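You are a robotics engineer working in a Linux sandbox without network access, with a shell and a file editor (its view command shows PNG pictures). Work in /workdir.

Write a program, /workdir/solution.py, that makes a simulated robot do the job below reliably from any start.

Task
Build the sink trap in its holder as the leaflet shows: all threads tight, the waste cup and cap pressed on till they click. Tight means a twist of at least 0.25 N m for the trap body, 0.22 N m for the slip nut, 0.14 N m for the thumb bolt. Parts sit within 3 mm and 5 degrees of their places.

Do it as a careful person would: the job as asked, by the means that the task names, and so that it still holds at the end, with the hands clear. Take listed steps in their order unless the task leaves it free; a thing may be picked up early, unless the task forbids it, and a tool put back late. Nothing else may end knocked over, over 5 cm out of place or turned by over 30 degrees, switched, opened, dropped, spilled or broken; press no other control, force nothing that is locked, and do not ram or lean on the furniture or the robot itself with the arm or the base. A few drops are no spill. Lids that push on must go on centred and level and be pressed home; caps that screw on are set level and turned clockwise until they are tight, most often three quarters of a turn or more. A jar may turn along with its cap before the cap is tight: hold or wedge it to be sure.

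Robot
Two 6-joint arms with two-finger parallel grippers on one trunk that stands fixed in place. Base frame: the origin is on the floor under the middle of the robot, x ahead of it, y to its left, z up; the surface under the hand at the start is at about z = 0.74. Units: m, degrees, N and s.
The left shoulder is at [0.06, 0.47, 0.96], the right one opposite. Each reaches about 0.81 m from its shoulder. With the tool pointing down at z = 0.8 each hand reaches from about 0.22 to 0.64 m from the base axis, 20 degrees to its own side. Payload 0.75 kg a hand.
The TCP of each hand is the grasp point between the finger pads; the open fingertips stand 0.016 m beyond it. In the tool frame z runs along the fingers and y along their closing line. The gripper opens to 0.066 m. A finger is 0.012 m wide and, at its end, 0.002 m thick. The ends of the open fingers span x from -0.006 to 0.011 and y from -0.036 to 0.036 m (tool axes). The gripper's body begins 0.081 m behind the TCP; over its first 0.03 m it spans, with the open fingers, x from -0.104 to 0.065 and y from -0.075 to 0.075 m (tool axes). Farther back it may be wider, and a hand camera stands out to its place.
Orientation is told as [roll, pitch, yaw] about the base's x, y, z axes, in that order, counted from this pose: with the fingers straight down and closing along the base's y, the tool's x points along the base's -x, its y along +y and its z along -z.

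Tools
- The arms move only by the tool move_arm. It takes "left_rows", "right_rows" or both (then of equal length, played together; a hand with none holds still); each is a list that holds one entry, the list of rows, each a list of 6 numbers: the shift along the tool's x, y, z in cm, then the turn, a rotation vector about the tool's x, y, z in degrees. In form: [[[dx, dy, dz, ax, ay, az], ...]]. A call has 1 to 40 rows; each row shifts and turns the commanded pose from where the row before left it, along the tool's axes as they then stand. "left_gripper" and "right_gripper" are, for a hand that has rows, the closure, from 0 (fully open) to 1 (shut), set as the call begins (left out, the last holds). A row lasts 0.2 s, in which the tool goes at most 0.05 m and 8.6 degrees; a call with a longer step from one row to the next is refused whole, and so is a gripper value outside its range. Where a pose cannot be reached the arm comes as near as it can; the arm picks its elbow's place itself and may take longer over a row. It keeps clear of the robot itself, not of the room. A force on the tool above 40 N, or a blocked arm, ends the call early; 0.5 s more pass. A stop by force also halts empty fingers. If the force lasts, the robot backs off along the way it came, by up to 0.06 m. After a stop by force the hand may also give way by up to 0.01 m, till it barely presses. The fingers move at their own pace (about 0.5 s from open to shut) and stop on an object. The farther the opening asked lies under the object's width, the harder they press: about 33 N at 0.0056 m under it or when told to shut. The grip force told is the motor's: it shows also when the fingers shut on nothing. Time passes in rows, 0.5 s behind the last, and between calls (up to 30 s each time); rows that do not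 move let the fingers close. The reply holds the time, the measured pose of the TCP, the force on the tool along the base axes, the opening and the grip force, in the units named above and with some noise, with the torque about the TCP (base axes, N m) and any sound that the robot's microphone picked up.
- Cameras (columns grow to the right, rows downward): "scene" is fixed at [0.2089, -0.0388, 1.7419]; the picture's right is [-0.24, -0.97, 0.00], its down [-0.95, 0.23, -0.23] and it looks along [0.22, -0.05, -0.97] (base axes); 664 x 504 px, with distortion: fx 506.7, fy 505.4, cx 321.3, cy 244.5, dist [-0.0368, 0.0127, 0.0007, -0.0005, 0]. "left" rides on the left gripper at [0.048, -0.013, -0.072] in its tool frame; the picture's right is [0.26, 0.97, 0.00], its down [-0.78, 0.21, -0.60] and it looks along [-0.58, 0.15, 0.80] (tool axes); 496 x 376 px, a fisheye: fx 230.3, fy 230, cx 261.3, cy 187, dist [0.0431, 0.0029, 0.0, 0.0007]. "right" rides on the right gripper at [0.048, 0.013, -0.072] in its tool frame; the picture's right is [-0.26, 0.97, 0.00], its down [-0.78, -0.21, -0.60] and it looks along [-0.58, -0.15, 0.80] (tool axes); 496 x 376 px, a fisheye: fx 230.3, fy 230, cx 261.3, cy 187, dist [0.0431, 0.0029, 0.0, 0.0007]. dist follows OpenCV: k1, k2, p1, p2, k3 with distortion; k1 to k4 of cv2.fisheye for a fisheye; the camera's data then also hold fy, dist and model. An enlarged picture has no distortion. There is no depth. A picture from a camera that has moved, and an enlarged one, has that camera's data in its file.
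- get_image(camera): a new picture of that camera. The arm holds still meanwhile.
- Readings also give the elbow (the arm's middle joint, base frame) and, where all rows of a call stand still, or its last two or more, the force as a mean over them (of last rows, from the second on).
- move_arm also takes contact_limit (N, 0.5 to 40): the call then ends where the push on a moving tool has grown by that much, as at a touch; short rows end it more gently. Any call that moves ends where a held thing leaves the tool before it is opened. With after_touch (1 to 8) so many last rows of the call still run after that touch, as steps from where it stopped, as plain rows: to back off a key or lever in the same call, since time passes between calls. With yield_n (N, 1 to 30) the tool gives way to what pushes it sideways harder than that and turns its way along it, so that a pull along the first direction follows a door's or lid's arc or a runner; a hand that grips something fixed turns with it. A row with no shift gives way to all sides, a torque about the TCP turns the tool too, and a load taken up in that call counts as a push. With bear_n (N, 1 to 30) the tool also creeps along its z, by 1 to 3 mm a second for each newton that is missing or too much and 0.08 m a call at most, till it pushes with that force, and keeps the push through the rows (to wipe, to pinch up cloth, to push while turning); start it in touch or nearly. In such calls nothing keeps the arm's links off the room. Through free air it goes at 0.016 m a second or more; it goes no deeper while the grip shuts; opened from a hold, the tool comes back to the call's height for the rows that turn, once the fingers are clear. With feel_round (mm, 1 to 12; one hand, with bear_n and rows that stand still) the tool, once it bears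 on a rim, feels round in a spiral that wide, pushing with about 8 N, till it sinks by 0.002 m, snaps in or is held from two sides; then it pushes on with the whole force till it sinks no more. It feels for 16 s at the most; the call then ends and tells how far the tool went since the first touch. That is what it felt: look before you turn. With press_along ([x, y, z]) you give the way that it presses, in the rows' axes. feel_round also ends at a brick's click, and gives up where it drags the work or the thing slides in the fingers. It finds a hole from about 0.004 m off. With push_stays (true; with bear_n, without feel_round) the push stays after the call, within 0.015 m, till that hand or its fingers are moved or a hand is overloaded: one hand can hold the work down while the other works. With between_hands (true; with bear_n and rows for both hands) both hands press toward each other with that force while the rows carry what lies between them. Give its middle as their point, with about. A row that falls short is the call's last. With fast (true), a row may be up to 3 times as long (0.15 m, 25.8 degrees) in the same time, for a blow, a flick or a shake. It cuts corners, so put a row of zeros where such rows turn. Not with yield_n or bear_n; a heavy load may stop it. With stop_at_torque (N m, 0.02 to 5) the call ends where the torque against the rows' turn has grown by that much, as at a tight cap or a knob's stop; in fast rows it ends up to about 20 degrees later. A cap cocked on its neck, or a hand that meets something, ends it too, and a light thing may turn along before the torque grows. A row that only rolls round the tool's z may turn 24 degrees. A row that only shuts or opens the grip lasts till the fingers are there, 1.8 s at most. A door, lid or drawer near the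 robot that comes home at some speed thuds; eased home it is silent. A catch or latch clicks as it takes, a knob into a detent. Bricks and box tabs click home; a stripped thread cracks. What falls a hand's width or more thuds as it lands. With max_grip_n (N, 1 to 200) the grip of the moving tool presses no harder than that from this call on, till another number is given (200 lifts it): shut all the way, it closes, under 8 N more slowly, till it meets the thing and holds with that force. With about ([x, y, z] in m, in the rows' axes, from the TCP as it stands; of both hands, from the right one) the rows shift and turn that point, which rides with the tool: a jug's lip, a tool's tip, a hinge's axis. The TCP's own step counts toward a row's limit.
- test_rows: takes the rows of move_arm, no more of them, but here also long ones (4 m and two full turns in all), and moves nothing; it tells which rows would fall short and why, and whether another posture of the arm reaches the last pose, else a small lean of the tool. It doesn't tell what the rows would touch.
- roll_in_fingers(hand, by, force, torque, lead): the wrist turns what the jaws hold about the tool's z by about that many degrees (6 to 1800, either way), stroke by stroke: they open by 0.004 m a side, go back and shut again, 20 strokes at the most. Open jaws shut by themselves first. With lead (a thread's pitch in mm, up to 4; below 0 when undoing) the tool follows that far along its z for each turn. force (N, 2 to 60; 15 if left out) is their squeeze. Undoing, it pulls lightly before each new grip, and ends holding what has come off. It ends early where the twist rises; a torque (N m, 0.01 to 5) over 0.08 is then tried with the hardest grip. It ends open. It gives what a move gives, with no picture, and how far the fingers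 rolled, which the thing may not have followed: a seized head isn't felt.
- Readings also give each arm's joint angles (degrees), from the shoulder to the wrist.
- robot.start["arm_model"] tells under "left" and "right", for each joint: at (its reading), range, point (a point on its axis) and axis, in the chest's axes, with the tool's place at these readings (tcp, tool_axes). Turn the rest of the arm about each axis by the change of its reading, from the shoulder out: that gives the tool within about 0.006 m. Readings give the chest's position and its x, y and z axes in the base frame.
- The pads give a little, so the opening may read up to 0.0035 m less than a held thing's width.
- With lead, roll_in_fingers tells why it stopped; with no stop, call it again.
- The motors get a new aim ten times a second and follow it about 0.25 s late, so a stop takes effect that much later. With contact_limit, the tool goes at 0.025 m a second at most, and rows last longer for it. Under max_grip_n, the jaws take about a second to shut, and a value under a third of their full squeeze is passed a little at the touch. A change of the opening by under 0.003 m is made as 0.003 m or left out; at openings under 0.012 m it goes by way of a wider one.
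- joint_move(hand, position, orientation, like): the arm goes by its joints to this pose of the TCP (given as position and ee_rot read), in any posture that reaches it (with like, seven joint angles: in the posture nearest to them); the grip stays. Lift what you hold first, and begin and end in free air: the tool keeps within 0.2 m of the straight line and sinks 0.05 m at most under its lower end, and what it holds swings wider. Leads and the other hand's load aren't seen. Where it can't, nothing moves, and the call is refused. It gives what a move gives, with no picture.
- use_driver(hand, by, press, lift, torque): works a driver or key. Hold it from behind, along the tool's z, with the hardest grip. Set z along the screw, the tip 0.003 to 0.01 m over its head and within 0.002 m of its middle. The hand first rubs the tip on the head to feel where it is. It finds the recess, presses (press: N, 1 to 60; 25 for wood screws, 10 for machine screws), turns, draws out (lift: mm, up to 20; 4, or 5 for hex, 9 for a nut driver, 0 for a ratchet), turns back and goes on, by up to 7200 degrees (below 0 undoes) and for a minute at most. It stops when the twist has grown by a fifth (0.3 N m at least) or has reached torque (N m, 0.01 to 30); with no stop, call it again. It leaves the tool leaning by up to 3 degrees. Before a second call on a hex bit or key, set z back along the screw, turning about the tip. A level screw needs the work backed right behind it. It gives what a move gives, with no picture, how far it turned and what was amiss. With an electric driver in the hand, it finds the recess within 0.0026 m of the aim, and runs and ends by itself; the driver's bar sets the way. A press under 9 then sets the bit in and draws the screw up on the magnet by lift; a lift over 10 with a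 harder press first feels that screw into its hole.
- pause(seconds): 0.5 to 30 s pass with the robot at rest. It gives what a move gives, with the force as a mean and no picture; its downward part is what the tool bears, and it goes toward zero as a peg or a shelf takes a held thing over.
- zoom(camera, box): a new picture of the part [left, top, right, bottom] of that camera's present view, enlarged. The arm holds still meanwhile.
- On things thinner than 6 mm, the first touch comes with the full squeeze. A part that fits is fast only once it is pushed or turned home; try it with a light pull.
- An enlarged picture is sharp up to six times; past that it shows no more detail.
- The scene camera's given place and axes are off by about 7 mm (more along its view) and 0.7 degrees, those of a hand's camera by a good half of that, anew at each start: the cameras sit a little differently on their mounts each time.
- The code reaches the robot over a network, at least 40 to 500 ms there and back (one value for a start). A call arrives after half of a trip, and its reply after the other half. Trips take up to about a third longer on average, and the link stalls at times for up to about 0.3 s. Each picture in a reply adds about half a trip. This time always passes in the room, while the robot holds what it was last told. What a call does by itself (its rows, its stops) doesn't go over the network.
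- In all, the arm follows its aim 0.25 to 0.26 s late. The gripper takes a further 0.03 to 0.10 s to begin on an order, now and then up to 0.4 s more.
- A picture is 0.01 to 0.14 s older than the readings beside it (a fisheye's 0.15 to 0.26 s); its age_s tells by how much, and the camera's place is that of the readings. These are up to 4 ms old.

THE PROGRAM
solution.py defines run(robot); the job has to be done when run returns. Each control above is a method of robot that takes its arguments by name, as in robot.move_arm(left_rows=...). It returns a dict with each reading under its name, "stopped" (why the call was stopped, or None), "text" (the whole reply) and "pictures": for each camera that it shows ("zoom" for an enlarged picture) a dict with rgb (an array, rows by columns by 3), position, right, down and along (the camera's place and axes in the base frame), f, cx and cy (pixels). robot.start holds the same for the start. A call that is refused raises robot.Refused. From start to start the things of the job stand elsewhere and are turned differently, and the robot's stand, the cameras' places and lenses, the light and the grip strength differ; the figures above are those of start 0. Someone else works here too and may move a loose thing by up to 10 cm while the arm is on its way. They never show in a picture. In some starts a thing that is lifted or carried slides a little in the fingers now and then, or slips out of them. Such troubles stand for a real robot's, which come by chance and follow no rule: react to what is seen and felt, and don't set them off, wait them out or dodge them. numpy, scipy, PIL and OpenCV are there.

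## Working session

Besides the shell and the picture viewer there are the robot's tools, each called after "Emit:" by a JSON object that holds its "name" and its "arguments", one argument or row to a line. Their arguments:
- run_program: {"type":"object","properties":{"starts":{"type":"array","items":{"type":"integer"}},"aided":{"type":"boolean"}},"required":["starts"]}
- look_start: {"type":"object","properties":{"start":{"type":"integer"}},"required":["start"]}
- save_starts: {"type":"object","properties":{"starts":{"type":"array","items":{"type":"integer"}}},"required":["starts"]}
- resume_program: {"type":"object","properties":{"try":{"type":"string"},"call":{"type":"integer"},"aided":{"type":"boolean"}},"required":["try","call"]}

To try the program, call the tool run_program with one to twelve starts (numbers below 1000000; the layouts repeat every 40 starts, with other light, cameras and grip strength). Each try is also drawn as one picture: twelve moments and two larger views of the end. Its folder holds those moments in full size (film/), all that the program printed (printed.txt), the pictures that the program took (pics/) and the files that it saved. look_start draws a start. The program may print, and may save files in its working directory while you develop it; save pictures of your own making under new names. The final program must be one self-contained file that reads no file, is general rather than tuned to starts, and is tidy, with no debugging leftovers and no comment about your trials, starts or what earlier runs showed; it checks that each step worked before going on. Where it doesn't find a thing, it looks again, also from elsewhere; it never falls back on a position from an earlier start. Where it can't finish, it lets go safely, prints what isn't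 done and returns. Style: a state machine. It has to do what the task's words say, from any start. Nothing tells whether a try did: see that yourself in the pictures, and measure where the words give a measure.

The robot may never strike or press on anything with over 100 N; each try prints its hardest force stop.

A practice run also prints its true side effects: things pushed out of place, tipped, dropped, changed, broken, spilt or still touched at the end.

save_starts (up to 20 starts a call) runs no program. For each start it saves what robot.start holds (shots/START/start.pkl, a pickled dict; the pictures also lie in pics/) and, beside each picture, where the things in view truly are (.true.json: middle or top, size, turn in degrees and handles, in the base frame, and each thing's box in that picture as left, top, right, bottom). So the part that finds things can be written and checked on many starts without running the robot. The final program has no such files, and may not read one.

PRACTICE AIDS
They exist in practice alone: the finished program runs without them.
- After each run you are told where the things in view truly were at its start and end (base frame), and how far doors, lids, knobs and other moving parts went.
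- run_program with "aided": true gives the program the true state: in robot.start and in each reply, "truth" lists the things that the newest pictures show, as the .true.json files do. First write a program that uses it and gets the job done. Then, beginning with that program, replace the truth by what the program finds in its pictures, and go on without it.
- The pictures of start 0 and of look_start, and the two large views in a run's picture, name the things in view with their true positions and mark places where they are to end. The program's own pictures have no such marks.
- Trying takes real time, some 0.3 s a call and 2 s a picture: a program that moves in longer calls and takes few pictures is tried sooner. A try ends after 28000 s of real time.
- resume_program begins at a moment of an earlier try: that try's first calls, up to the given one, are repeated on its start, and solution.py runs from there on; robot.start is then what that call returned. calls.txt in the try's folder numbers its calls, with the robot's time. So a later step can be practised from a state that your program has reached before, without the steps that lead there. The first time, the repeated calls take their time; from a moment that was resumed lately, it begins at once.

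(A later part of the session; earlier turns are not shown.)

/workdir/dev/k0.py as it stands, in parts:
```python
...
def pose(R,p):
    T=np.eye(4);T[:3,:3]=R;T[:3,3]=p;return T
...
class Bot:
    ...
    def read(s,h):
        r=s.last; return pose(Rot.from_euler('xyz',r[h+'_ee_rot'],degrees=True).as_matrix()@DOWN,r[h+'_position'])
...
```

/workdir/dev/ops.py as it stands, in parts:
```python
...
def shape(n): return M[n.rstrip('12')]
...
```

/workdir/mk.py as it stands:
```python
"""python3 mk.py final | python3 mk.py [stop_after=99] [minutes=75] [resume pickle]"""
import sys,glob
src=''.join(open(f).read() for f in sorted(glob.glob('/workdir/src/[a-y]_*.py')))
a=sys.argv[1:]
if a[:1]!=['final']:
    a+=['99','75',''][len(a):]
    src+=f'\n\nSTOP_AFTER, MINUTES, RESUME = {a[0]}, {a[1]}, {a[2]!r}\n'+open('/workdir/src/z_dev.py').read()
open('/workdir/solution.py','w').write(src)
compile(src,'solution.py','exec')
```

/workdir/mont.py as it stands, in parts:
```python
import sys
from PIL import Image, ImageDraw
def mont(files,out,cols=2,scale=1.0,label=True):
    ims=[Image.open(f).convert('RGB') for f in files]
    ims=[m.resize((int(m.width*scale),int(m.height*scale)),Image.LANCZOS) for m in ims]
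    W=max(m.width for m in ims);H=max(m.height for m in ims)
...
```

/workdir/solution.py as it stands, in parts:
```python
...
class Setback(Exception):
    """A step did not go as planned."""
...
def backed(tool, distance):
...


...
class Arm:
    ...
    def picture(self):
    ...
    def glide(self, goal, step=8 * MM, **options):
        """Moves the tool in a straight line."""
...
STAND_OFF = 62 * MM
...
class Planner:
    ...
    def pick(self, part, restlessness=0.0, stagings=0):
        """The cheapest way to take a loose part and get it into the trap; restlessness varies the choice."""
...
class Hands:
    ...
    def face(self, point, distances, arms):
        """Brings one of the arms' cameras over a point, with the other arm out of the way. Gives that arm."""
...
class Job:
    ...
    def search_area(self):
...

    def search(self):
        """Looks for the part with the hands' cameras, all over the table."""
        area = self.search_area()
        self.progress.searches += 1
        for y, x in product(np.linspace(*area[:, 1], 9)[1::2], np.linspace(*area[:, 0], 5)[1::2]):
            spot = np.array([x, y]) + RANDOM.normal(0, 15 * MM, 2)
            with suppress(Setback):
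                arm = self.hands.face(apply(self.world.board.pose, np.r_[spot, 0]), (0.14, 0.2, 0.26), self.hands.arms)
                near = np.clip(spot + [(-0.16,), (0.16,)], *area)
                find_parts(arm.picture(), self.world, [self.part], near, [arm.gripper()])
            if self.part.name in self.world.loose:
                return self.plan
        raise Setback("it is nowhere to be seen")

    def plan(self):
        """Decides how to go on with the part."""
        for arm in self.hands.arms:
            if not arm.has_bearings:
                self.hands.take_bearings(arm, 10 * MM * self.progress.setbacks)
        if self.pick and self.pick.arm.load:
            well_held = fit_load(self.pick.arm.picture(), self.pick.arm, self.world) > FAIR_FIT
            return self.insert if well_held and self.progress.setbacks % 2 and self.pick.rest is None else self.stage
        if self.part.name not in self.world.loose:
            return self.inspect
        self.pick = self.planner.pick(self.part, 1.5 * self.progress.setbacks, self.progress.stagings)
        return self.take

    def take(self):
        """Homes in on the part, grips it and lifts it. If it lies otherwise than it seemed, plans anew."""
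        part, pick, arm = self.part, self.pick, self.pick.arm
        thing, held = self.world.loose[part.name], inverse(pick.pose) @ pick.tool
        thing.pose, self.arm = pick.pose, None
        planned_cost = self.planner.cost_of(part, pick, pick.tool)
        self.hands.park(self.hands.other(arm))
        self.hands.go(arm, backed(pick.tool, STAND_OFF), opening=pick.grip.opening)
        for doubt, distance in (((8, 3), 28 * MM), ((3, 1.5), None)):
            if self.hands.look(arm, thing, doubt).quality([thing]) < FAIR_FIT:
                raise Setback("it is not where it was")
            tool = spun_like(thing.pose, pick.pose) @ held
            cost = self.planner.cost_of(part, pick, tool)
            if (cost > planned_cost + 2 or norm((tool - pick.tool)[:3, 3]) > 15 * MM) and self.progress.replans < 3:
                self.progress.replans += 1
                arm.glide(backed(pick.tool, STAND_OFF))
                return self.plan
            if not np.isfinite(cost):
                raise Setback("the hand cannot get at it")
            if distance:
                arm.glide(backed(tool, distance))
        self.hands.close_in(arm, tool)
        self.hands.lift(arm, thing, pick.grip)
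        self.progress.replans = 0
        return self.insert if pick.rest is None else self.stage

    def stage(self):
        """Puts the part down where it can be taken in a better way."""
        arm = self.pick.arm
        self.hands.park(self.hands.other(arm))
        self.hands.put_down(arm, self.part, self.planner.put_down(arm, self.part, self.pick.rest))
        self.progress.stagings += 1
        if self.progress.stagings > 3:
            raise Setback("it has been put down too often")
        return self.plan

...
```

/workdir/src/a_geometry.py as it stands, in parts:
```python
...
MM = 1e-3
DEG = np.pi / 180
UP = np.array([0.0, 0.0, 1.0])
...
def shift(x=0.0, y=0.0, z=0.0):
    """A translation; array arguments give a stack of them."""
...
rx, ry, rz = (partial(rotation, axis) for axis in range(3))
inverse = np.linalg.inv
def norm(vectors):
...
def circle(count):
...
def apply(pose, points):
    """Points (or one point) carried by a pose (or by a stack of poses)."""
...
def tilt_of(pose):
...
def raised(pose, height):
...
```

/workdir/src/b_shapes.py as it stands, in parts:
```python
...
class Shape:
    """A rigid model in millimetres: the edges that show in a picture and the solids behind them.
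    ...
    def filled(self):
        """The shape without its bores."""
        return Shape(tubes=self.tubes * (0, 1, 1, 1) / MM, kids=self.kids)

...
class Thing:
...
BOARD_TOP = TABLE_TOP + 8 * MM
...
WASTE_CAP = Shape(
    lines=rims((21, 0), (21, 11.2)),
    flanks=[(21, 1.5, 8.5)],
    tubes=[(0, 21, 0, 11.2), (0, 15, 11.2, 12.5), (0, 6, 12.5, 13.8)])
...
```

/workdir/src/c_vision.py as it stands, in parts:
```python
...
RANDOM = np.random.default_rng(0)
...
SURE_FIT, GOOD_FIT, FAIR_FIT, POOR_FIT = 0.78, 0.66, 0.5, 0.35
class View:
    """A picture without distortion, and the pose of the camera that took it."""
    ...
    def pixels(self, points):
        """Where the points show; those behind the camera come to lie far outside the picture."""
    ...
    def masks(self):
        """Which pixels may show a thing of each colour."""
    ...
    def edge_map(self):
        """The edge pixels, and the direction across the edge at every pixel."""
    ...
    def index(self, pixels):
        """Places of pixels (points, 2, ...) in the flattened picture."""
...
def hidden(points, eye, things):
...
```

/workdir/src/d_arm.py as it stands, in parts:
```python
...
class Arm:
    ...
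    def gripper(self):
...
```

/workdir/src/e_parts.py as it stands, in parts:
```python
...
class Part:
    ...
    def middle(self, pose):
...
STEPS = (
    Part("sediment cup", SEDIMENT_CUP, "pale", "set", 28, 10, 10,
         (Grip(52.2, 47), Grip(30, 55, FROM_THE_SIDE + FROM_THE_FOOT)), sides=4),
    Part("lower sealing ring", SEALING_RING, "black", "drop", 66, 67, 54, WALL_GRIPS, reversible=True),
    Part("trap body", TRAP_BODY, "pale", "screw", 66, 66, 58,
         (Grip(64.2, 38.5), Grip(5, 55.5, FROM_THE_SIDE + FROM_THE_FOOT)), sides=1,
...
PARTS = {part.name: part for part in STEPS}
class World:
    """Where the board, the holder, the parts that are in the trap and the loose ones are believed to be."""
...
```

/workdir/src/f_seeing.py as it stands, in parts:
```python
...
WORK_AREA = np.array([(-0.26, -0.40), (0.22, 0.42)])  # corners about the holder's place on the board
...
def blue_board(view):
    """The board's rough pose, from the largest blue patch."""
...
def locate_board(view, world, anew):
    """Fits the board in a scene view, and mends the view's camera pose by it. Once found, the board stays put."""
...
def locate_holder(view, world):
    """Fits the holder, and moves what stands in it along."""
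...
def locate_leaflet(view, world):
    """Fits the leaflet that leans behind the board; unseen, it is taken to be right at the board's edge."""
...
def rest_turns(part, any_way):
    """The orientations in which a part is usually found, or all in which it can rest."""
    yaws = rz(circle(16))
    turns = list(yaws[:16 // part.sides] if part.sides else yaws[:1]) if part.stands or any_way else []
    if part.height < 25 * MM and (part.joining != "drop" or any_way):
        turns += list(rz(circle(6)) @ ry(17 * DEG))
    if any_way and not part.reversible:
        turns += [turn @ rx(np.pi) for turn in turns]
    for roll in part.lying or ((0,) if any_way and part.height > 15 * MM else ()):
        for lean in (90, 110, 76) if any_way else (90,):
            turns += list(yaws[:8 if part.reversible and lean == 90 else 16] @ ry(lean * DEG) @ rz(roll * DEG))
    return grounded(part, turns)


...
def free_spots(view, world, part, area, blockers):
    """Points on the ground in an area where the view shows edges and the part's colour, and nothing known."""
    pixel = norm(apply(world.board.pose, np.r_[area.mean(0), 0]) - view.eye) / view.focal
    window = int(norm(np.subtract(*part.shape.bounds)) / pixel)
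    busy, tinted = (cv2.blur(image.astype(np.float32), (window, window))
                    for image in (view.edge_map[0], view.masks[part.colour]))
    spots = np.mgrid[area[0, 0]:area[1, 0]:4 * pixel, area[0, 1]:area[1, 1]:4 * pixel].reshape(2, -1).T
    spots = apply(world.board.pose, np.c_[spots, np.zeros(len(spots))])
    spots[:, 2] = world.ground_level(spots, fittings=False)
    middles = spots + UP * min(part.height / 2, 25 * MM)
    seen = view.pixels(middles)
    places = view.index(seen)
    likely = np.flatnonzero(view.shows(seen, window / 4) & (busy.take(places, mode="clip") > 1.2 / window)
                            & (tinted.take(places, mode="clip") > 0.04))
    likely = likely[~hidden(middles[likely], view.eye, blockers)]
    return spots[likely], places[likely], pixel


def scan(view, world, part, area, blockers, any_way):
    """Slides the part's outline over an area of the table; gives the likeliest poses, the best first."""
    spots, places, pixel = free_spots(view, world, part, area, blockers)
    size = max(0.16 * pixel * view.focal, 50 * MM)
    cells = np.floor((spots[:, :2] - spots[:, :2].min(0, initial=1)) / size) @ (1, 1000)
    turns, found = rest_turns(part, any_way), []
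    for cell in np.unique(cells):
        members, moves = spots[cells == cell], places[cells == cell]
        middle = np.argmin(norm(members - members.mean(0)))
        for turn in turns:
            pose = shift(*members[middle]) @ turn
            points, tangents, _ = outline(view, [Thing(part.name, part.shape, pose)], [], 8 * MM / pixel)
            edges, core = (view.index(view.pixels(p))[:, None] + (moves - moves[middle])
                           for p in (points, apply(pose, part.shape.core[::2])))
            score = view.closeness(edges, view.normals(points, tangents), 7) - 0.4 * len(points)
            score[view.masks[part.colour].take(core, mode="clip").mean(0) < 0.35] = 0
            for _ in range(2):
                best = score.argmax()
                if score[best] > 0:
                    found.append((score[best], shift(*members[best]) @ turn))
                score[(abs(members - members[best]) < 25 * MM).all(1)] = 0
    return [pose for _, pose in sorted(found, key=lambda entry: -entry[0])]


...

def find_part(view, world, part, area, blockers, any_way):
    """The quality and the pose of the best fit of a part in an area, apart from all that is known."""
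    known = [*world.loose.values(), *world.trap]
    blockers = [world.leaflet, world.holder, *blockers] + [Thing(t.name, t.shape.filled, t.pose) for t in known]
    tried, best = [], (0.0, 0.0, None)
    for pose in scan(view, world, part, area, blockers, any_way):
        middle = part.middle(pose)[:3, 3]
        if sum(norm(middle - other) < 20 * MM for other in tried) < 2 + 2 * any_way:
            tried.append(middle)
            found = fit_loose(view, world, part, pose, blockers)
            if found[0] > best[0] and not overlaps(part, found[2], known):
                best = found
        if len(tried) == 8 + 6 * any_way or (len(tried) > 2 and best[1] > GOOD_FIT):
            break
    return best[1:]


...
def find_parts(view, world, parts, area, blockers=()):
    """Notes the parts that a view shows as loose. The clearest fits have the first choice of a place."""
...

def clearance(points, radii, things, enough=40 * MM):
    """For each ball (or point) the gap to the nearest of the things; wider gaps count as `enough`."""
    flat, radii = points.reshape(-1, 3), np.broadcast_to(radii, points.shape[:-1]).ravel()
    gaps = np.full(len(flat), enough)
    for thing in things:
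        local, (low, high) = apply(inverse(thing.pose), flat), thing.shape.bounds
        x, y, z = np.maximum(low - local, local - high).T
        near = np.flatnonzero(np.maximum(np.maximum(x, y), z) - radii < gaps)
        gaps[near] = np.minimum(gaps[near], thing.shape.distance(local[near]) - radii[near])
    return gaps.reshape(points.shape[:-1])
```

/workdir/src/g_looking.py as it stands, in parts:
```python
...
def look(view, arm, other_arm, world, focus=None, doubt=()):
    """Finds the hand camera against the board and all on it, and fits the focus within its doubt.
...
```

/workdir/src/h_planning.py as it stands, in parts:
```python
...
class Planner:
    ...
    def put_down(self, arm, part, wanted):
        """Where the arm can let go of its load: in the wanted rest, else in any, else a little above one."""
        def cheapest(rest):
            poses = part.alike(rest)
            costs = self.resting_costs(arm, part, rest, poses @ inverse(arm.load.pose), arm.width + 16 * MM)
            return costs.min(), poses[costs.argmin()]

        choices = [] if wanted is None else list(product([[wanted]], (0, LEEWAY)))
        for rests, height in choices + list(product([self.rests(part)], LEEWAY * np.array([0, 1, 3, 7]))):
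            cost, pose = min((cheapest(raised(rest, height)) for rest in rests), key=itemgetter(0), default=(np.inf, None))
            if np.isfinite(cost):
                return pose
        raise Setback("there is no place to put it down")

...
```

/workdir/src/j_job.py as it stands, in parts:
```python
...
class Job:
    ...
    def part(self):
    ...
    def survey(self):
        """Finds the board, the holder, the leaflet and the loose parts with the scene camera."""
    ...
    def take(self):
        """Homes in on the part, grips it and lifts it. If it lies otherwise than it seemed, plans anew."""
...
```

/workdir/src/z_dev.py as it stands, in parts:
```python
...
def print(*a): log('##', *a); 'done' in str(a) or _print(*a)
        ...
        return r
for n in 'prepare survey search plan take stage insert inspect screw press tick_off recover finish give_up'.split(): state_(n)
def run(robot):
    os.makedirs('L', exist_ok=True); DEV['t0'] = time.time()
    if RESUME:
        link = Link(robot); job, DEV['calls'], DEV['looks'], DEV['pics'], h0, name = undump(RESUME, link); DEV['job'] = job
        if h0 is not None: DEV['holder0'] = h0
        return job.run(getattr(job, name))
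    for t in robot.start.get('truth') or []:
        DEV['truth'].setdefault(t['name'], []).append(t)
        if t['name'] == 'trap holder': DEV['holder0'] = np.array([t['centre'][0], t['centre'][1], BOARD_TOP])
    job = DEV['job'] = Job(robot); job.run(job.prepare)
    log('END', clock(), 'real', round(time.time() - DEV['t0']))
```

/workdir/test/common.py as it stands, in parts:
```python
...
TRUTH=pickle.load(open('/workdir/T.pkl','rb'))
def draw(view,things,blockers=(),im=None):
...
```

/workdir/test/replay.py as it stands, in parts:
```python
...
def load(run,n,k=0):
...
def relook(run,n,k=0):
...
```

View /tmp/m.png

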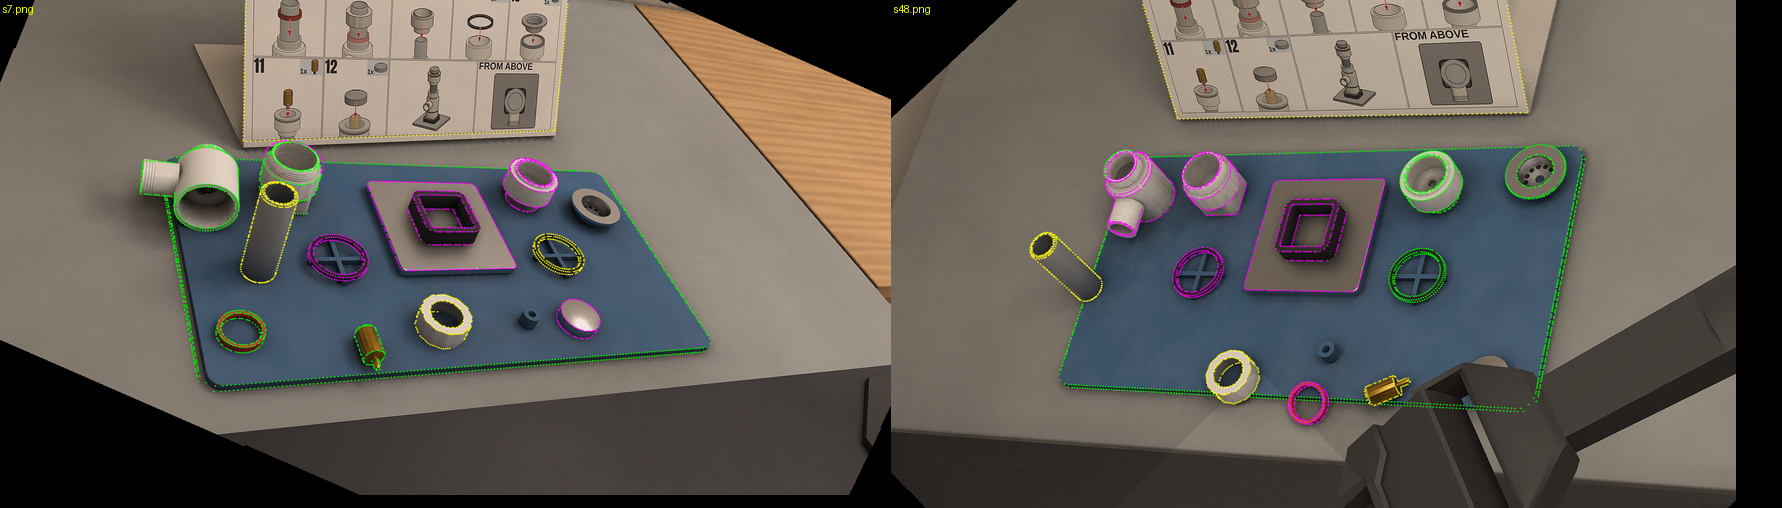

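```bash
cd /workdir; cat > test/sv2.py <<'EOF'
exec(open('/workdir/test/common.py').read())
import builtins
s=int(sys.argv[1]); name=sys.argv[2]
f=[f for f in glob.glob(f'/workdir/runs/*_start{s}/survey.pkl')][0]
d=pickle.load(open(f,'rb')); w=World()
w.board.pose=blue_board(View(*d['whole'])); w.holder.pose=w.board.pose.copy(); v=View(*d['tiles'])
locate_board(v,w,True); locate_holder(v,w); locate_leaflet(v,w)
old=fit_loose
def fit_loose(view,world,part,pose,blockers):
    r=old(view,world,part,pose,blockers)
    if part.name==name: print('   ',part.middle(pose)[:3,3],round(tilt_of(pose)/DEG),'->',round(r[0],1),round(r[1],2),part.middle(r[2])[:3,3],round(tilt_of(r[2])/DEG),len(blockers))
    return r
find_parts(v,w,STEPS,WORK_AREA)
print({n:t.pose[:3,3] for n,t in w.loose.items()})
EOF
python3 test/sv2.py 7 "waste strainer"; python3 test/sv2.py 48 "waste cap"
```

```text
    [0.53 0.03 0.76] 0 -> 67.8 0.76 [0.53 0.03 0.76] 0 2
    [0.52 0.03 0.76] 17 -> 54.5 0.69 [0.53 0.03 0.76] 0 2
    [0.47 0.13 0.76] 0 -> 44.6 0.62 [0.46 0.13 0.76] 12 2
    [0.53 0.03 0.76] 0 -> 56.7 0.71 [0.53 0.03 0.76] 0 10
    [ 0.38 -0.22  0.76] 17 -> 0.0 0.0 [ 0.38 -0.22  0.76] 17 10
    [0.52 0.03 0.76] 17 -> 53.4 0.72 [0.53 0.03 0.76] 8 10
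{'red washer': array([0.32, 0.12, 0.75]), 'lower sealing ring': array([0.4 , 0.01, 0.76]), 'slip nut': array([ 0.31, -0.07,  0.75]), 'trap body': array([0.44, 0.13, 0.78]), 'waste cup': array([ 0.49, -0.24,  0.75]), 'dip tube': array([0.39, 0.09, 0.75]), 'thumb bolt': array([0.26, 0.01, 0.76]), 'waste cap': array([ 0.31, -0.22,  0.75]), 'upper sealing ring': array([ 0.39, -0.24,  0.76]), 'sediment cup': array([0.49, 0.05, 0.75]), 'waste strainer': array([0.53, 0.03, 0.75])}
    [ 0.27 -0.    0.75] 17 -> 27.7 0.65 [ 0.27 -0.01  0.76] 17 2
    [ 0.27 -0.    0.75] 17 -> 29.9 0.69 [ 0.27 -0.    0.75] 11 2
    [0.54 0.31 0.75] 0 -> 41.2 0.89 [0.54 0.31 0.75] 1 2
{'upper sealing ring': array([ 0.41, -0.09,  0.76]), 'red washer': array([ 0.27, -0.  ,  0.75]), 'slip nut': array([0.29, 0.09, 0.75]), 'waste strainer': array([ 0.52, -0.19,  0.75]), 'sediment cup': array([0.5 , 0.16, 0.75]), 'dip tube': array([0.39, 0.3 , 0.75]), 'waste cup': array([ 0.5 , -0.09,  0.75]), 'trap body': array([0.5 , 0.26, 0.75]), 'thumb bolt': array([ 0.3 , -0.1 ,  0.76]), 'waste cap': array([0.54, 0.31, 0.75]), 'lower sealing ring': array([0.41, 0.16, 0.76])}
```

```bash
cd /workdir; cat > test/sv3.py <<'EOF'
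exec(open('/workdir/test/common.py').read())
s=7; part=PARTS['waste strainer']
f=[f for f in glob.glob(f'/workdir/runs/*_start{s}/survey.pkl')][0]
d=pickle.load(open(f,'rb')); w=World()
w.board.pose=blue_board(View(*d['whole'])); w.holder.pose=w.board.pose.copy(); v=View(*d['tiles'])
locate_board(v,w,True); locate_holder(v,w); locate_leaflet(v,w)
T=TRUTH[7]; c=np.array(T['trap holder']['centre']); m=apply(w.board.pose,np.array(T[part.name]['centre'])-[c[0],c[1],BOARD_TOP]); print(m)
spots,places,pixel=free_spots(v,w,part,WORK_AREA,[w.leaflet,w.holder]); print(pixel,np.sort(norm((spots-m)[:,:2]))[:4])
pose=shift(m[0],m[1],BOARD_TOP)
print(fit_loose(v,w,part,pose,[w.holder])[:2], v.masks['pale'].take(v.index(v.pixels(apply(pose,part.shape.core)))).reshape(3,-1).mean(1))
u=v.pixels(m).astype(int); sl=np.s_[u[1]-80:u[1]+80,u[0]-80:u[0]+80]
im=np.hstack([v.rgb[sl],np.dstack([v.masks['pale'][sl]*255]*3).astype(np.uint8),np.dstack([v.edge_map[0][sl]*255]*3).astype(np.uint8),draw(v,[Thing('',part.shape,pose)])[sl]])
cv2.imwrite('/tmp/m.png',cv2.resize(im,None,fx=2.5,fy=2.5)[...,::-1])
EOF
python3 test/sv3.py
```

```text
[ 0.46 -0.32  0.76]
0.000565577683957414 [0. 0. 0. 0.]
(np.float64(78.53680043198482), np.float64(0.8735786695465652)) [1.   0.75 0.75]
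```

View /tmp/m.png

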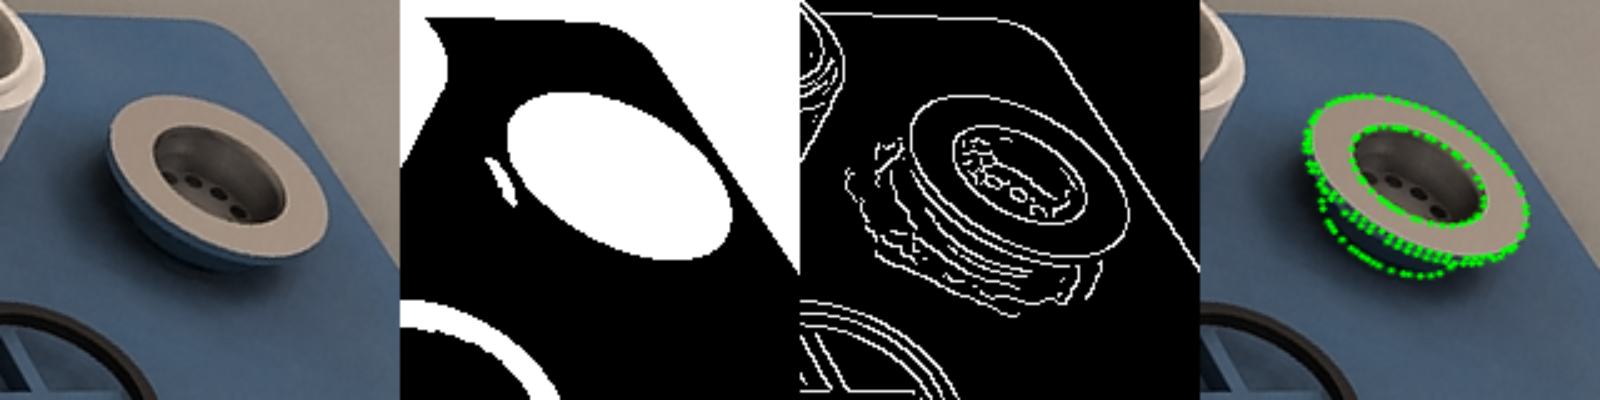

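```bash
cd /workdir; cat >> test/sv3.py <<'EOF'
src=open('/workdir/src/f_seeing.py').read()
i=src.index('def scan('); j=src.index('def fit_loose')
exec(src[i:j].replace("return [pose for _, pose in sorted(found, key=lambda entry: -entry[0])]","return sorted(found, key=lambda entry: -entry[0])").replace("            for _ in range(2):","            k=norm((members-m)[:,:2]).argmin()\n            if norm((members[k]-m)[:2])<.003: print('true',tilt_of(turn),score[k],len(points),members[middle],members[k],view.masks[part.colour].take(core, mode='clip').mean(0)[k], score[norm((members-m)[:,:2])<.01].max())\n            for _ in range(2):"))
for sc,p in scan(v,w,part,WORK_AREA,[w.leaflet,w.holder],False)[:14]: print(round(sc,1),p[:3,3],round(tilt_of(p)/DEG))
EOF
python3 test/sv3.py
```

```text
[ 0.46 -0.32  0.76]
0.000565577683957414 [0. 0. 0. 0.]
(np.float64(78.53680043198482), np.float64(0.8735786695465652)) [1.   0.75 0.75]
true 0.0 15.185714285714283 49 [ 0.4  -0.28  0.75] [ 0.46 -0.32  0.75] 0.8888888888888888 16.685714285714283
true 0.29670597283903616 7.078571428571426 49 [ 0.4  -0.28  0.75] [ 0.46 -0.32  0.75] 1.0 9.399999999999999
true 0.29670597283903616 1.571428571428573 55 [ 0.4  -0.28  0.75] [ 0.46 -0.32  0.75] 0.8888888888888888 14.57142857142857
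true 0.29670597283903616 6.407142857142855 53 [ 0.4  -0.28  0.75] [ 0.46 -0.32  0.75] 0.7777777777777778 15.585714285714282
true 0.29670597283903616 6.649999999999999 54 [ 0.4  -0.28  0.75] [ 0.46 -0.32  0.75] 0.8333333333333334 15.292857142857137
true 0.29670597283903616 5.199999999999999 52 [ 0.4  -0.28  0.75] [ 0.46 -0.32  0.75] 0.9444444444444444 9.021428571428572
true 0.29670597283903616 4.842857142857142 52 [ 0.4  -0.28  0.75] [ 0.46 -0.32  0.75] 1.0 8.307142857142857
21.5 [0.53 0.03 0.75] 0
19.1 [0.52 0.03 0.75] 17
19.1 [0.47 0.13 0.75] 0
18.7 [ 0.38 -0.22  0.75] 17
18.3 [0.46 0.13 0.75] 17
18.1 [ 0.45 -0.31  0.75] 17
17.7 [0.52 0.03 0.75] 17
17.6 [0.46 0.13 0.75] 17
16.7 [ 0.46 -0.32  0.75] 0
16.7 [ 0.45 -0.31  0.75] 17
16.6 [ 0.45 -0.31  0.75] 17
16.4 [0.45 0.13 0.75] 17
15.7 [0.53 0.03 0.75] 17
15.6 [0.38 0.02 0.75] 17
```

```bash
cd /workdir; cat > /tmp/sub.py <<'EOF'
def sub(path, old, new):
    path='/workdir/src/'+path if '/' not in path else path
    s=open(path).read()
    assert s.count(old)==1, (path, old[:70], s.count(old))
    open(path,'w').write(s.replace(old,new))
def between(path, a, b, new):
    path='/workdir/src/'+path
    s=open(path).read(); i=s.index(a); j=s.index(b,i+1) if b else len(s)
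    open(path,'w').write(s[:i]+new+s[j:])
A,B,C,D,E,F,G,H,I,J,Z='a_geometry.py b_shapes.py c_vision.py d_arm.py e_parts.py f_seeing.py g_looking.py h_planning.py i_hands.py j_job.py z_dev.py'.split()
EOF
cp /tmp/sub.py test/sub.py
python3 - <<'EOF'
exec(open('/workdir/test/sub.py').read())
sub(B,'''        """The shape without its bores."""
        return Shape(tubes=self.tubes * (0, 1, 1, 1) / MM, kids=self.kids)''','''        """The shape without its bores, and a little larger."""
        return Shape(tubes=self.tubes * (0, 1, 1, 1) / MM + (0, 2, -2, 2),
                     kids=[(pose, kid.filled) for pose, kid in self.kids])''')
sub(F,"size = max(0.16 * pixel * view.focal, 50 * MM)","size = max(0.115 * pixel * view.focal, 50 * MM)")
between(F,"def find_part(view","def clearance(",'''def solids(world):
    """The known parts, as far as they keep another one from being there or from being seen."""
    return [Thing(thing.name, thing.shape.filled, thing.pose) for thing in (*world.loose.values(), *world.trap)]


def is_new(view, world, part, pose):
    """Whether a part in this pose would be neither within nor behind the known ones."""
    core = apply(pose, part.shape.core)
    return np.mean(clearance(core, 0, solids(world)) < 0) < 0.2 and hidden(core, view.eye, solids(world)).mean() < 0.55


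def find_part(view, world, part, area, blockers, any_way):
    """The quality and the pose of the best fit of a part in an area, apart from all that is known."""
    blockers = [world.leaflet, world.holder, *blockers, *solids(world)]
    tried, best = [], (0.0, 0.0, None)
    for pose in scan(view, world, part, area, blockers, any_way):
        middle = part.middle(pose)[:3, 3]
        if sum(norm(middle - other) < 20 * MM for other in tried) < 2 + 2 * any_way:
            tried.append(middle)
            found = fit_loose(view, world, part, pose, blockers)
            if found[0] > best[0] and is_new(view, world, part, found[2]):
                best = found
        if len(tried) == 8 + 6 * any_way or (len(tried) > 3 and best[1] > SURE_FIT):
            break
    return best[1:]


def find_parts(view, world, parts, area, blockers=()):
    """Notes the parts that a view shows as loose. The clearest fits have the first choice of a place."""
    for any_way, bar in ((False, SURE_FIT), (False, GOOD_FIT + 0.04), (True, FAIR_FIT + 0.1)):
        missing = [part for part in parts if part.name not in world.loose]
        found = [(*find_part(view, world, part, area, blockers, any_way), part) for part in missing]
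        for quality, pose, part in sorted(found, key=lambda entry: (entry[2].shape is WASTE_CAP, -entry[0])):
            if quality > bar and is_new(view, world, part, pose):
                world.loose[part.name] = Thing(part.name, part.shape, pose)


''')
sub(H,'''            cost, pose = min((cheapest(raised(rest, height)) for rest in rests), key=itemgetter(0), default=(np.inf, None))
''','''            cost, pose = min([(np.inf, None)] + [cheapest(raised(rest, height)) for rest in rests], key=itemgetter(0))
''')
EOF
(timeout 550 python3 test/survey.py 0 7 41 42 43 45 46 > /tmp/a.txt 2>&1 &) ; timeout 550 python3 test/survey.py 48 49 50 58 61 62 71 > /tmp/b.txt 2>&1; sleep 20; cat /tmp/a.txt /tmp/b.txt | grep -v "^  " | cut -c1-220
```

```text
0 1.5+18.9s [ 0. -6.] -0.4 worst 2.5 LF [162. -36.] 0  red washer [-0. -0.  3.] tilt 8/0; 
7 1.1+23.4s [-12.   5.] -0.9 worst 2.8 LF [171. -33.] 7  
41 1.1+17.4s [ 5. 20.] 0.5 worst 2.3 LF [174.   7.] -11  red washer [-1. -0.  1.] tilt 9/0; 
42 0.8+16.4s [-2.  1.] -0.1 worst 2.2 LF [136.  72.] -2  
43 1.3+16.8s [-4. -6.] -0.4 worst 0.7 LF [160.  90.] -5  red washer [-1. -0.  5.] tilt 14/15; slip nut [-2. -0.  2.] tilt 0/14; 
45 0.9+56.0s [-1. -3.] -0.2 worst 1.7 LF [170. -46.] 12  
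46 1.3+20.5s [15. -1.] 0.2 worst 1.3 LF [140.  65.] 4  
48 1.4+16.9s [-0.  4.] 0.2 worst 1.4 LF [155.  15.] -1  upper sealing ring [ -0. 250.   0.] tilt 0/0; MISSING waste cap; 
49 1.0+15.9s [-7. -4.] 0.4 worst 2.0 LF [143. -37.] -3  
50 1.3+20.4s [-5. -5.] 0.7 worst 2.2 LF [138.  75.] 2  red washer [-1. -2.  6.] tilt 22/15; 
58 1.3+27.8s [0. 1.] 0.2 worst 1.2 LF [174. -38.] 7  trap body [ 4. 16. -5.] tilt 100/80; 
61 0.8+41.9s [1. 2.] 0.8 worst 2.0 LF [154. -48.] -2  MISSING trap body; 
62 1.8+39.3s [-11.  -3.] -0.1 worst 1.7 LF [162.  49.] -8  
71 1.0+61.7s [-2. -9.] -0.4 worst 2.3 LF [150.  93.] -6  
```

```bash
cd /workdir; python3 test/sv2.py 61 "trap body" | cut -c1-150 > /tmp/a.txt & python3 test/sv2.py 58 "trap body" | cut -c1-150; wait; cat /tmp/a.txt; python3 - <<'EOF'
import pickle
T=pickle.load(open('/workdir/T.pkl','rb'))
for s in (18,21): print(T[s]['trap body'],T[s]['trap holder']['centre'])
EOF
python3 mont.py 2 0.55 /tmp/s58.png /tmp/s61.png
```

```text
    [0.54 0.28 0.77] 90 -> 71.7 0.59 [0.53 0.27 0.78] 90 2
    [0.54 0.29 0.77] 90 -> 84.6 0.75 [0.54 0.29 0.77] 100 2
    [0.33 0.17 0.78] 0 -> 53.4 0.52 [0.33 0.17 0.78] 0 2
    [0.55 0.13 0.78] 0 -> 53.5 0.55 [0.55 0.13 0.78] 1 2
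    [0.56 0.14 0.78] 90 -> 51.5 0.56 [0.56 0.14 0.78] 90 2
    [0.33 0.17 0.78] 0 -> 40.0 0.49 [0.33 0.17 0.78] 0 2
    [ 0.46 -0.12  0.78] 90 -> 0.0 0.0 [ 0.46 -0.12  0.78] 90 2
    [ 0.56 -0.22  0.78] 0 -> 47.0 0.49 [ 0.56 -0.22  0.78] 1 2
    [0.54 0.28 0.77] 90 -> 96.1 0.67 [0.54 0.27 0.77] 78 9
    [0.54 0.29 0.77] 90 -> 82.1 0.75 [0.54 0.29 0.77] 100 9
    [0.33 0.17 0.78] 0 -> 59.8 0.54 [0.33 0.17 0.78] 2 9
    [0.33 0.17 0.78] 0 -> 38.6 0.49 [0.33 0.17 0.78] 0 9
    [ 0.46 -0.12  0.78] 90 -> 13.3 0.4 [ 0.46 -0.12  0.78] 90 9
    [ 0.46 -0.12  0.78] 90 -> 9.5 0.39 [ 0.46 -0.12  0.78] 87 9
    [0.54 0.27 0.77] 90 -> 52.3 0.55 [0.55 0.27 0.78] 86 9
    [0.51 0.19 0.78] 0 -> 38.7 0.52 [0.51 0.19 0.78] 8 9
    [0.54 0.26 0.78] 76 -> 115.7 0.74 [0.53 0.27 0.78] 81 12
    [0.54 0.28 0.77] 90 -> 98.9 0.69 [0.54 0.28 0.77] 89 12
    [0.54 0.27 0.78] 76 -> 102.2 0.69 [0.53 0.27 0.77] 79 12
    [0.54 0.29 0.77] 90 -> 83.7 0.74 [0.54 0.29 0.77] 100 12
    [0.55 0.23 0.78] 110 -> 58.7 0.63 [0.55 0.23 0.78] 113 12
    [0.54 0.28 0.77] 90 -> 94.6 0.66 [0.54 0.28 0.77] 89 12
    [ 0.55 -0.23  0.78] 180 -> 0.0 0.0 [ 0.55 -0.23  0.78] 180 12
    [0.54 0.29 0.77] 90 -> 64.5 0.66 [0.54 0.29 0.77] 100 12
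    [0.53 0.26 0.78] 76 -> 99.4 0.68 [0.53 0.27 0.77] 79 12
    [0.55 0.23 0.78] 110 -> 55.2 0.64 [0.55 0.23 0.78] 113 12
    [0.54 0.24 0.78] 76 -> 55.5 0.53 [0.54 0.24 0.79] 68 12
    [ 0.55 -0.23  0.78] 180 -> 0.0 0.0 [ 0.55 -0.23  0.78] 180 12
    [ 0.55 -0.23  0.78] 180 -> 0.0 0.0 [ 0.55 -0.23  0.78] 180 12
    [0.33 0.17 0.78] 0 -> 66.9 0.55 [0.33 0.17 0.78] 1 12
{'lower sealing ring': array([ 0.46, -0.14,  0.76]), 'red washer': array([0.32, 0.17, 0.75]), 'waste strainer': array([ 0.53, -0.28,  0.75]), 'sedimen
    [ 0.55 -0.13  0.78] 0 -> 82.3 0.58 [ 0.55 -0.13  0.78] 1 2
    [ 0.55 -0.13  0.78] 0 -> 88.0 0.6 [ 0.55 -0.14  0.78] 1 2
    [0.55 0.11 0.78] 0 -> 74.6 0.56 [0.55 0.11 0.78] 1 2
    [0.55 0.11 0.78] 0 -> 65.2 0.53 [0.55 0.11 0.78] 0 2
    [ 0.45 -0.13  0.78] 0 -> 32.0 0.44 [ 0.45 -0.13  0.79] 8 2
    [ 0.45 -0.13  0.78] 0 -> 0.0 0.0 [ 0.45 -0.13  0.78] 0 2
    [0.44 0.11 0.78] 0 -> 0.0 0.0 [0.44 0.11 0.78] 0 2
    [ 0.5  -0.01  0.79] 90 -> 34.5 0.49 [ 0.5  -0.01  0.81] 85 2
    [ 0.55 -0.13  0.78] 0 -> 90.6 0.6 [ 0.55 -0.13  0.78] 0 9
    [ 0.55 -0.13  0.78] 0 -> 88.6 0.59 [ 0.55 -0.13  0.78] 0 9
    [ 0.45 -0.13  0.78] 0 -> 0.0 0.0 [ 0.45 -0.13  0.78] 0 9
    [ 0.45 -0.13  0.78] 0 -> 27.7 0.43 [ 0.45 -0.13  0.78] 2 9
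    [0.44 0.11 0.78] 0 -> 44.2 0.48 [0.44 0.11 0.79] 9 9
    [0.44 0.11 0.78] 0 -> 0.0 0.0 [0.44 0.11 0.78] 0 9
    [ 0.5  -0.01  0.79] 90 -> 35.2 0.49 [ 0.5  -0.01  0.81] 85 9
    [ 0.5  -0.02  0.79] 90 -> 37.4 0.52 [ 0.49 -0.02  0.81] 83 9
    [ 0.45 -0.13  0.78] 0 -> 0.0 0.0 [ 0.45 -0.13  0.78] 0 12
    [ 0.45 -0.13  0.78] 0 -> 0.0 0.0 [ 0.45 -0.13  0.78] 0 12
    [ 0.45 -0.13  0.78] 0 -> 0.0 0.0 [ 0.45 -0.13  0.78] 0 12
    [ 0.45 -0.13  0.78] 0 -> 33.5 0.46 [ 0.45 -0.13  0.79] 8 12
    [0.44 0.11 0.78] 0 -> 0.0 0.0 [0.44 0.11 0.78] 0 12
    [0.44 0.11 0.78] 0 -> 0.0 0.0 [0.44 0.11 0.78] 0 12
    [ 0.5  -0.    0.79] 110 -> 66.0 0.61 [ 0.49 -0.    0.8 ] 105 12
    [ 0.5  -0.01  0.79] 90 -> 34.2 0.48 [ 0.5  -0.01  0.81] 85 12
    [ 0.5  -0.02  0.79] 90 -> 36.7 0.51 [ 0.49 -0.02  0.81] 82 12
    [ 0.49 -0.01  0.79] 90 -> 45.7 0.5 [ 0.49 -0.01  0.8 ] 90 12
    [0.44 0.11 0.78] 0 -> 13.6 0.39 [0.44 0.11 0.78] 0 12
    [0.44 0.11 0.78] 180 -> 0.0 0.0 [0.44 0.11 0.78] 180 12
    [ 0.56 -0.21  0.78] 0 -> 29.9 0.47 [ 0.56 -0.21  0.79] 18 12
    [ 0.56 -0.21  0.78] 0 -> 43.3 0.52 [ 0.56 -0.21  0.79] 16 12
{'slip nut': array([0.32, 0.07, 0.75]), 'lower sealing ring': array([0.46, 0.11, 0.76]), 'waste strainer': array([ 0.57, -0.22,  0.75]), 'red washer':
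{'name': 'trap body', 'centre': [0.549, 0.265, 0.773], 'size': [0.056, 0.086, 0.068], 'yaw': 74.0, 'tilt': 80, 'foot_top_z': [0.74, 0.807], 'box': [496, 119, 537, 159]} [0.503, -0.015, 0.762]
{'name': 'trap body', 'centre': [0.547, 0.215, 0.776], 'size': [0.056, 0.086, 0.068], 'yaw': 8.0, 'tilt': 90, 'foot_top_z': [0.748, 0.804], 'box': [434, 145, 459, 159]} [0.503, -0.015, 0.762]
```

View /tmp/m.png

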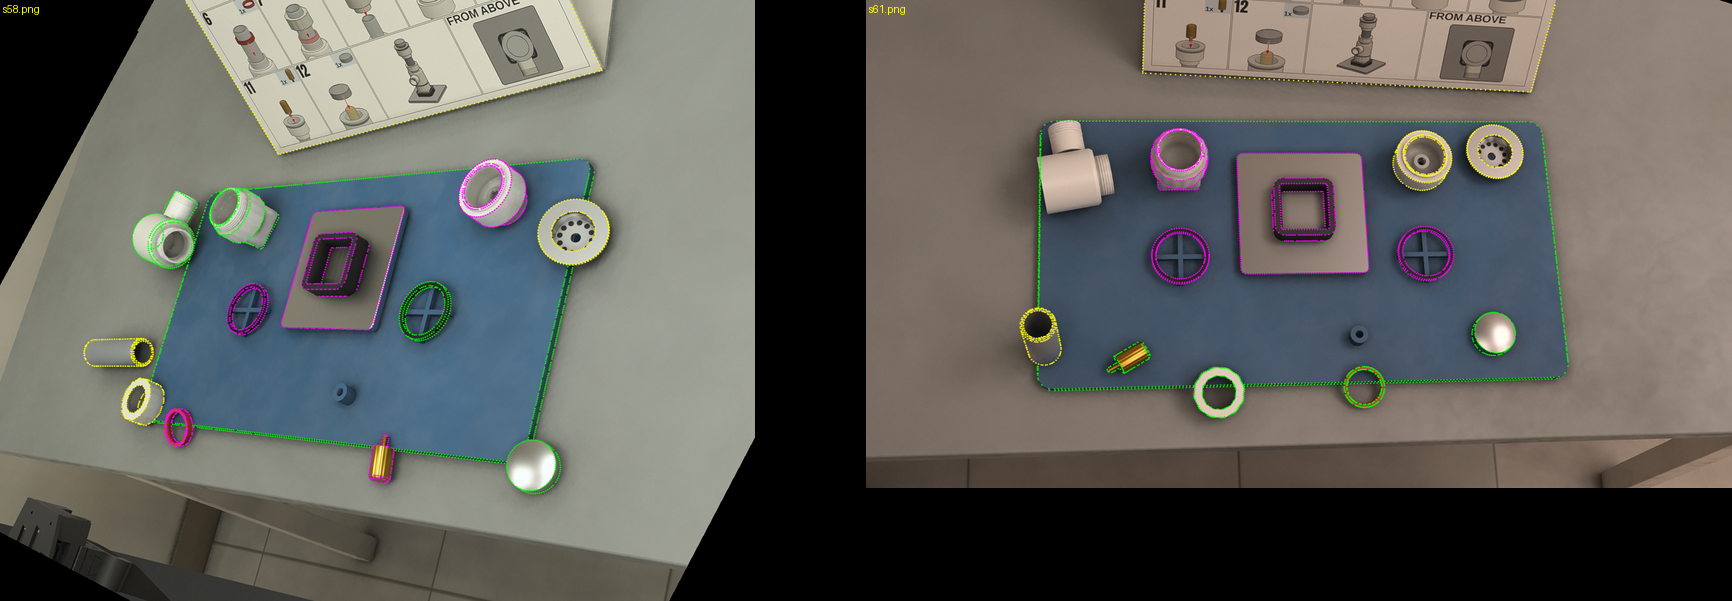

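```bash
cd /workdir; python3 - <<'EOF'
exec(open('/workdir/test/sub.py').read())
sub(F,'''    yaws = rz(circle(16))
    turns = list(yaws[:16 // part.sides] if part.sides else yaws[:1]) if part.stands or any_way else []
''','''    count = 32 if part.height > 60 * MM else 16
    yaws = rz(circle(count))
    turns = list(yaws[:count // part.sides:2] if part.sides else yaws[:1]) if part.stands or any_way else []
''')
sub(F,'''        for lean in (90, 110, 76) if any_way else (90,):
            turns += list(yaws[:8 if part.reversible and lean == 90 else 16] @ ry(lean * DEG) @ rz(roll * DEG))
''','''        for lean in (90, 106, 78) if any_way or part.height > 60 * MM else (90,):
            distinct = count // 2 if part.reversible else count
            turns += list(yaws[:distinct] @ ry(lean * DEG) @ rz(roll * DEG))
''')
sub(F,'''    likely = likely[~hidden(middles[likely], view.eye, blockers)]
''','''    likely = likely[~hidden(middles[likely], view.eye, blockers)]
    likely = likely[(clearance(spots[likely] + 8 * MM * UP, 0, solids(world)) > 0)
                    & (norm(spots[likely] - world.holder.pose[:3, 3]) > 40 * MM)]
''')
EOF
(timeout 550 python3 test/survey.py 0 7 41 42 43 45 46 > /tmp/a.txt 2>&1 &) ; timeout 550 python3 test/survey.py 48 49 50 58 61 62 71 > /tmp/b.txt 2>&1; sleep 20; cat /tmp/a.txt /tmp/b.txt | grep -v "^  " | cut -c1-220
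```

```text
0 1.4+42.7s [ 0. -6.] -0.4 worst 3.8 LF [162. -36.] 0  red washer [-0. -0.  3.] tilt 8/0; 
7 0.8+59.6s [-12.   2.] -0.6 worst 1.5 LF [170. -31.] 7  
41 1.6+38.5s [10. 25.] 0.4 worst 2.5 LF [176.  11.] -8  red washer [-0. -1.  2.] tilt 9/0; waste cap [-2.  6.  8.] tilt 24/0; 
42 0.7+43.6s [-3.  1.] -0.1 worst 0.8 LF [136.  72.] -2  red washer [-0.  0.  2.] tilt 7/0; 
43 1.0+45.6s [-4. -6.] -0.4 worst 0.7 LF [160.  90.] -5  red washer [-1. -0.  5.] tilt 14/15; slip nut [-2. -0.  2.] tilt 0/14; 
45 0.9+51.0s [-1. -3.] -0.2 worst 1.8 LF [170. -46.] 12  
46 1.2+81.2s [14. -0.] 0.3 worst 1.2 LF [140.  65.] 4  red washer [-1. -2.  5.] tilt 20/18; 
48 1.5+40.8s [-0.  4.] 0.2 worst 1.4 LF [155.  15.] -1  upper sealing ring [ -0. 250.   0.] tilt 0/0; MISSING waste cap; 
49 1.1+43.5s [-7. -4.] 0.4 worst 2.2 LF [143. -36.] -3  
50 1.2+87.4s [-5. -5.] 0.7 worst 2.4 LF [138.  75.] 2  red washer [-1. -2.  6.] tilt 22/15; 
58 1.1+80.0s [0. 1.] 0.2 worst 3.5 LF [175. -40.] 7  
61 1.0+40.1s [1. 2.] 0.8 worst 3.5 LF [155. -48.] -2  
62 1.6+101.3s [-11.  -3.] -0.1 worst 1.7 LF [162.  49.] -8  
71 1.3+89.8s [-2. -9.] -0.4 worst 2.5 LF [150.  93.] -6  
```

```bash
cd /workdir; cat > test/handfind.py <<'EOF'
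exec(open('/workdir/test/replay.py').read())
import re
for run in sys.argv[1:]:
    L=open(f'/workdir/runs/{run}/out.txt').read().split('\n')
    for i,l in enumerate(L):
        if not l.startswith('take ['): continue
        n=next(int(m.group(1)) for x in L[i:] if (m:=re.match(r'  look(\d+) ',x)))
        line=next(x for x in L[i:] if x.startswith('  look'))
        if 'focus0' not in line or float(line.split('focus')[1][:4])<.6: continue
        fit,arm,other,world,focus=relook(run,n); part=PARTS[focus.name]; del world.loose[part.name]; t=time.process_time()
        spot=apply(inverse(world.board.pose),focus.pose[:3,3])[:2]+RANDOM.normal(0,.02,2)
        find_parts(fit.view,world,[part],spot+[(-0.11,),(0.11,)],[arm.gripper()])
        th=world.loose.get(part.name)
        print(run,n,part.name,f'{time.process_time()-t:.0f}s','MISSING' if th is None else f'{norm((part.middle(th.pose)-part.middle(focus.pose))[:3,3])*1e3:.1f}mm {np.degrees(np.arccos(abs(th.pose[:3,2]@focus.pose[:3,2]).clip(0,1))):.0f}deg',flush=True)
EOF
sed -i 's/size = max(0.115 \* pixel \* view.focal, 50 \* MM)/size = max(0.115 * pixel * view.focal, 30 * MM)/' src/f_seeing.py
(timeout 400 python3 test/handfind.py 033_start7 > /tmp/a.txt 2>&1 &); timeout 400 python3 test/handfind.py 033_start2 2>&1 | tail -20; sleep 5; cat /tmp/a.txt
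```

```text
033_start2 3 sediment cup 2s 0.6mm 1deg
033_start2 11 lower sealing ring 1s 0.1mm 0deg
033_start2 17 trap body 73s 0.6mm 1deg
033_start2 36 dip tube 5s 0.4mm 0deg
033_start2 43 red washer 1s 0.1mm 1deg
033_start2 49 slip nut 1s 0.6mm 0deg
033_start2 66 waste cup 1s 0.9mm 1deg
033_start2 72 upper sealing ring 0s 0.3mm 0deg
033_start2 79 waste strainer 11s 0.3mm 0deg
033_start2 85 thumb bolt 0s 0.3mm 1deg
033_start7 3 sediment cup 1s 0.3mm 0deg
033_start7 4 sediment cup 1s 0.4mm 0deg
033_start7 10 lower sealing ring 1s 0.0mm 0deg
033_start7 17 trap body 33s 0.1mm 0deg
033_start7 18 trap body 39s 0.7mm 0deg
```

```bash
cd /workdir; cat /tmp/a.txt | tail -12; python3 - <<'EOF'
exec(open('/workdir/test/sub.py').read())
sub(F,'''    for any_way, bar in ((False, SURE_FIT), (False, GOOD_FIT + 0.04), (True, FAIR_FIT + 0.1)):
''','''    for any_way, bar in [(False, SURE_FIT)] * (len(parts) > 1) + [(False, GOOD_FIT + 0.04), (True, FAIR_FIT + 0.1)]:
''')
between(J,"    def search(self)","    def plan(self)",'''    def spot(self, arm, point, reach):
        """Looks for the part round a point with a hand's camera, and tells whether it is there."""
        near = np.clip(apply(inverse(self.world.board.pose), point)[:2] + [(-reach,), (reach,)], *self.search_area())
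        find_parts(arm.picture(), self.world, [self.part], near, [arm.gripper()])
        return self.part.name in self.world.loose

    def search(self):
        """Looks for the part with the hands' cameras, all over the table."""
        area = self.search_area()
        self.progress.searches += 1
        for y, x in product(np.linspace(*area[:, 1], 9)[1::2], np.linspace(*area[:, 0], 5)[1::2]):
            point = apply(self.world.board.pose, np.r_[RANDOM.normal((x, y), 15 * MM), 0])
            with suppress(Setback):
                if self.spot(self.hands.face(point, (0.14, 0.2, 0.26), self.hands.arms), point, 0.16):
                    return self.plan
        raise Setback("it is nowhere to be seen")

''')
sub(J,'''                raise Setback("it is not where it was")
            tool =''','''                return self.look_around
            tool =''')
sub(J,'''    def stage(self):''','''    def look_around(self):
        """The part is not where it was. The scene camera gets the first try to find it, the hand's the next."""
        arm, point = self.pick.arm, self.world.loose.pop(self.part.name).pose[:3, 3]
        arm.glide(backed(self.pick.tool, STAND_OFF))
        self.progress.replans += 1
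        if self.progress.setbacks and self.progress.replans < 6 and self.spot(arm, point, 0.08):
            return self.plan
        raise Setback("it is not where it was")

    def stage(self):''')
sub(Z,"plan take stage","plan take look_around stage")
EOF
python3 mk.py final; awk 'length>120{print FILENAME": "FNR": "length}' solution.py; cp -r src old/src_034; python3 mk.py 99 95
```

```text
033_start7 3 sediment cup 1s 0.3mm 0deg
033_start7 4 sediment cup 1s 0.4mm 0deg
033_start7 10 lower sealing ring 1s 0.0mm 0deg
033_start7 17 trap body 33s 0.1mm 0deg
033_start7 18 trap body 39s 0.7mm 0deg
033_start7 19 trap body 35s 0.2mm 0deg
```

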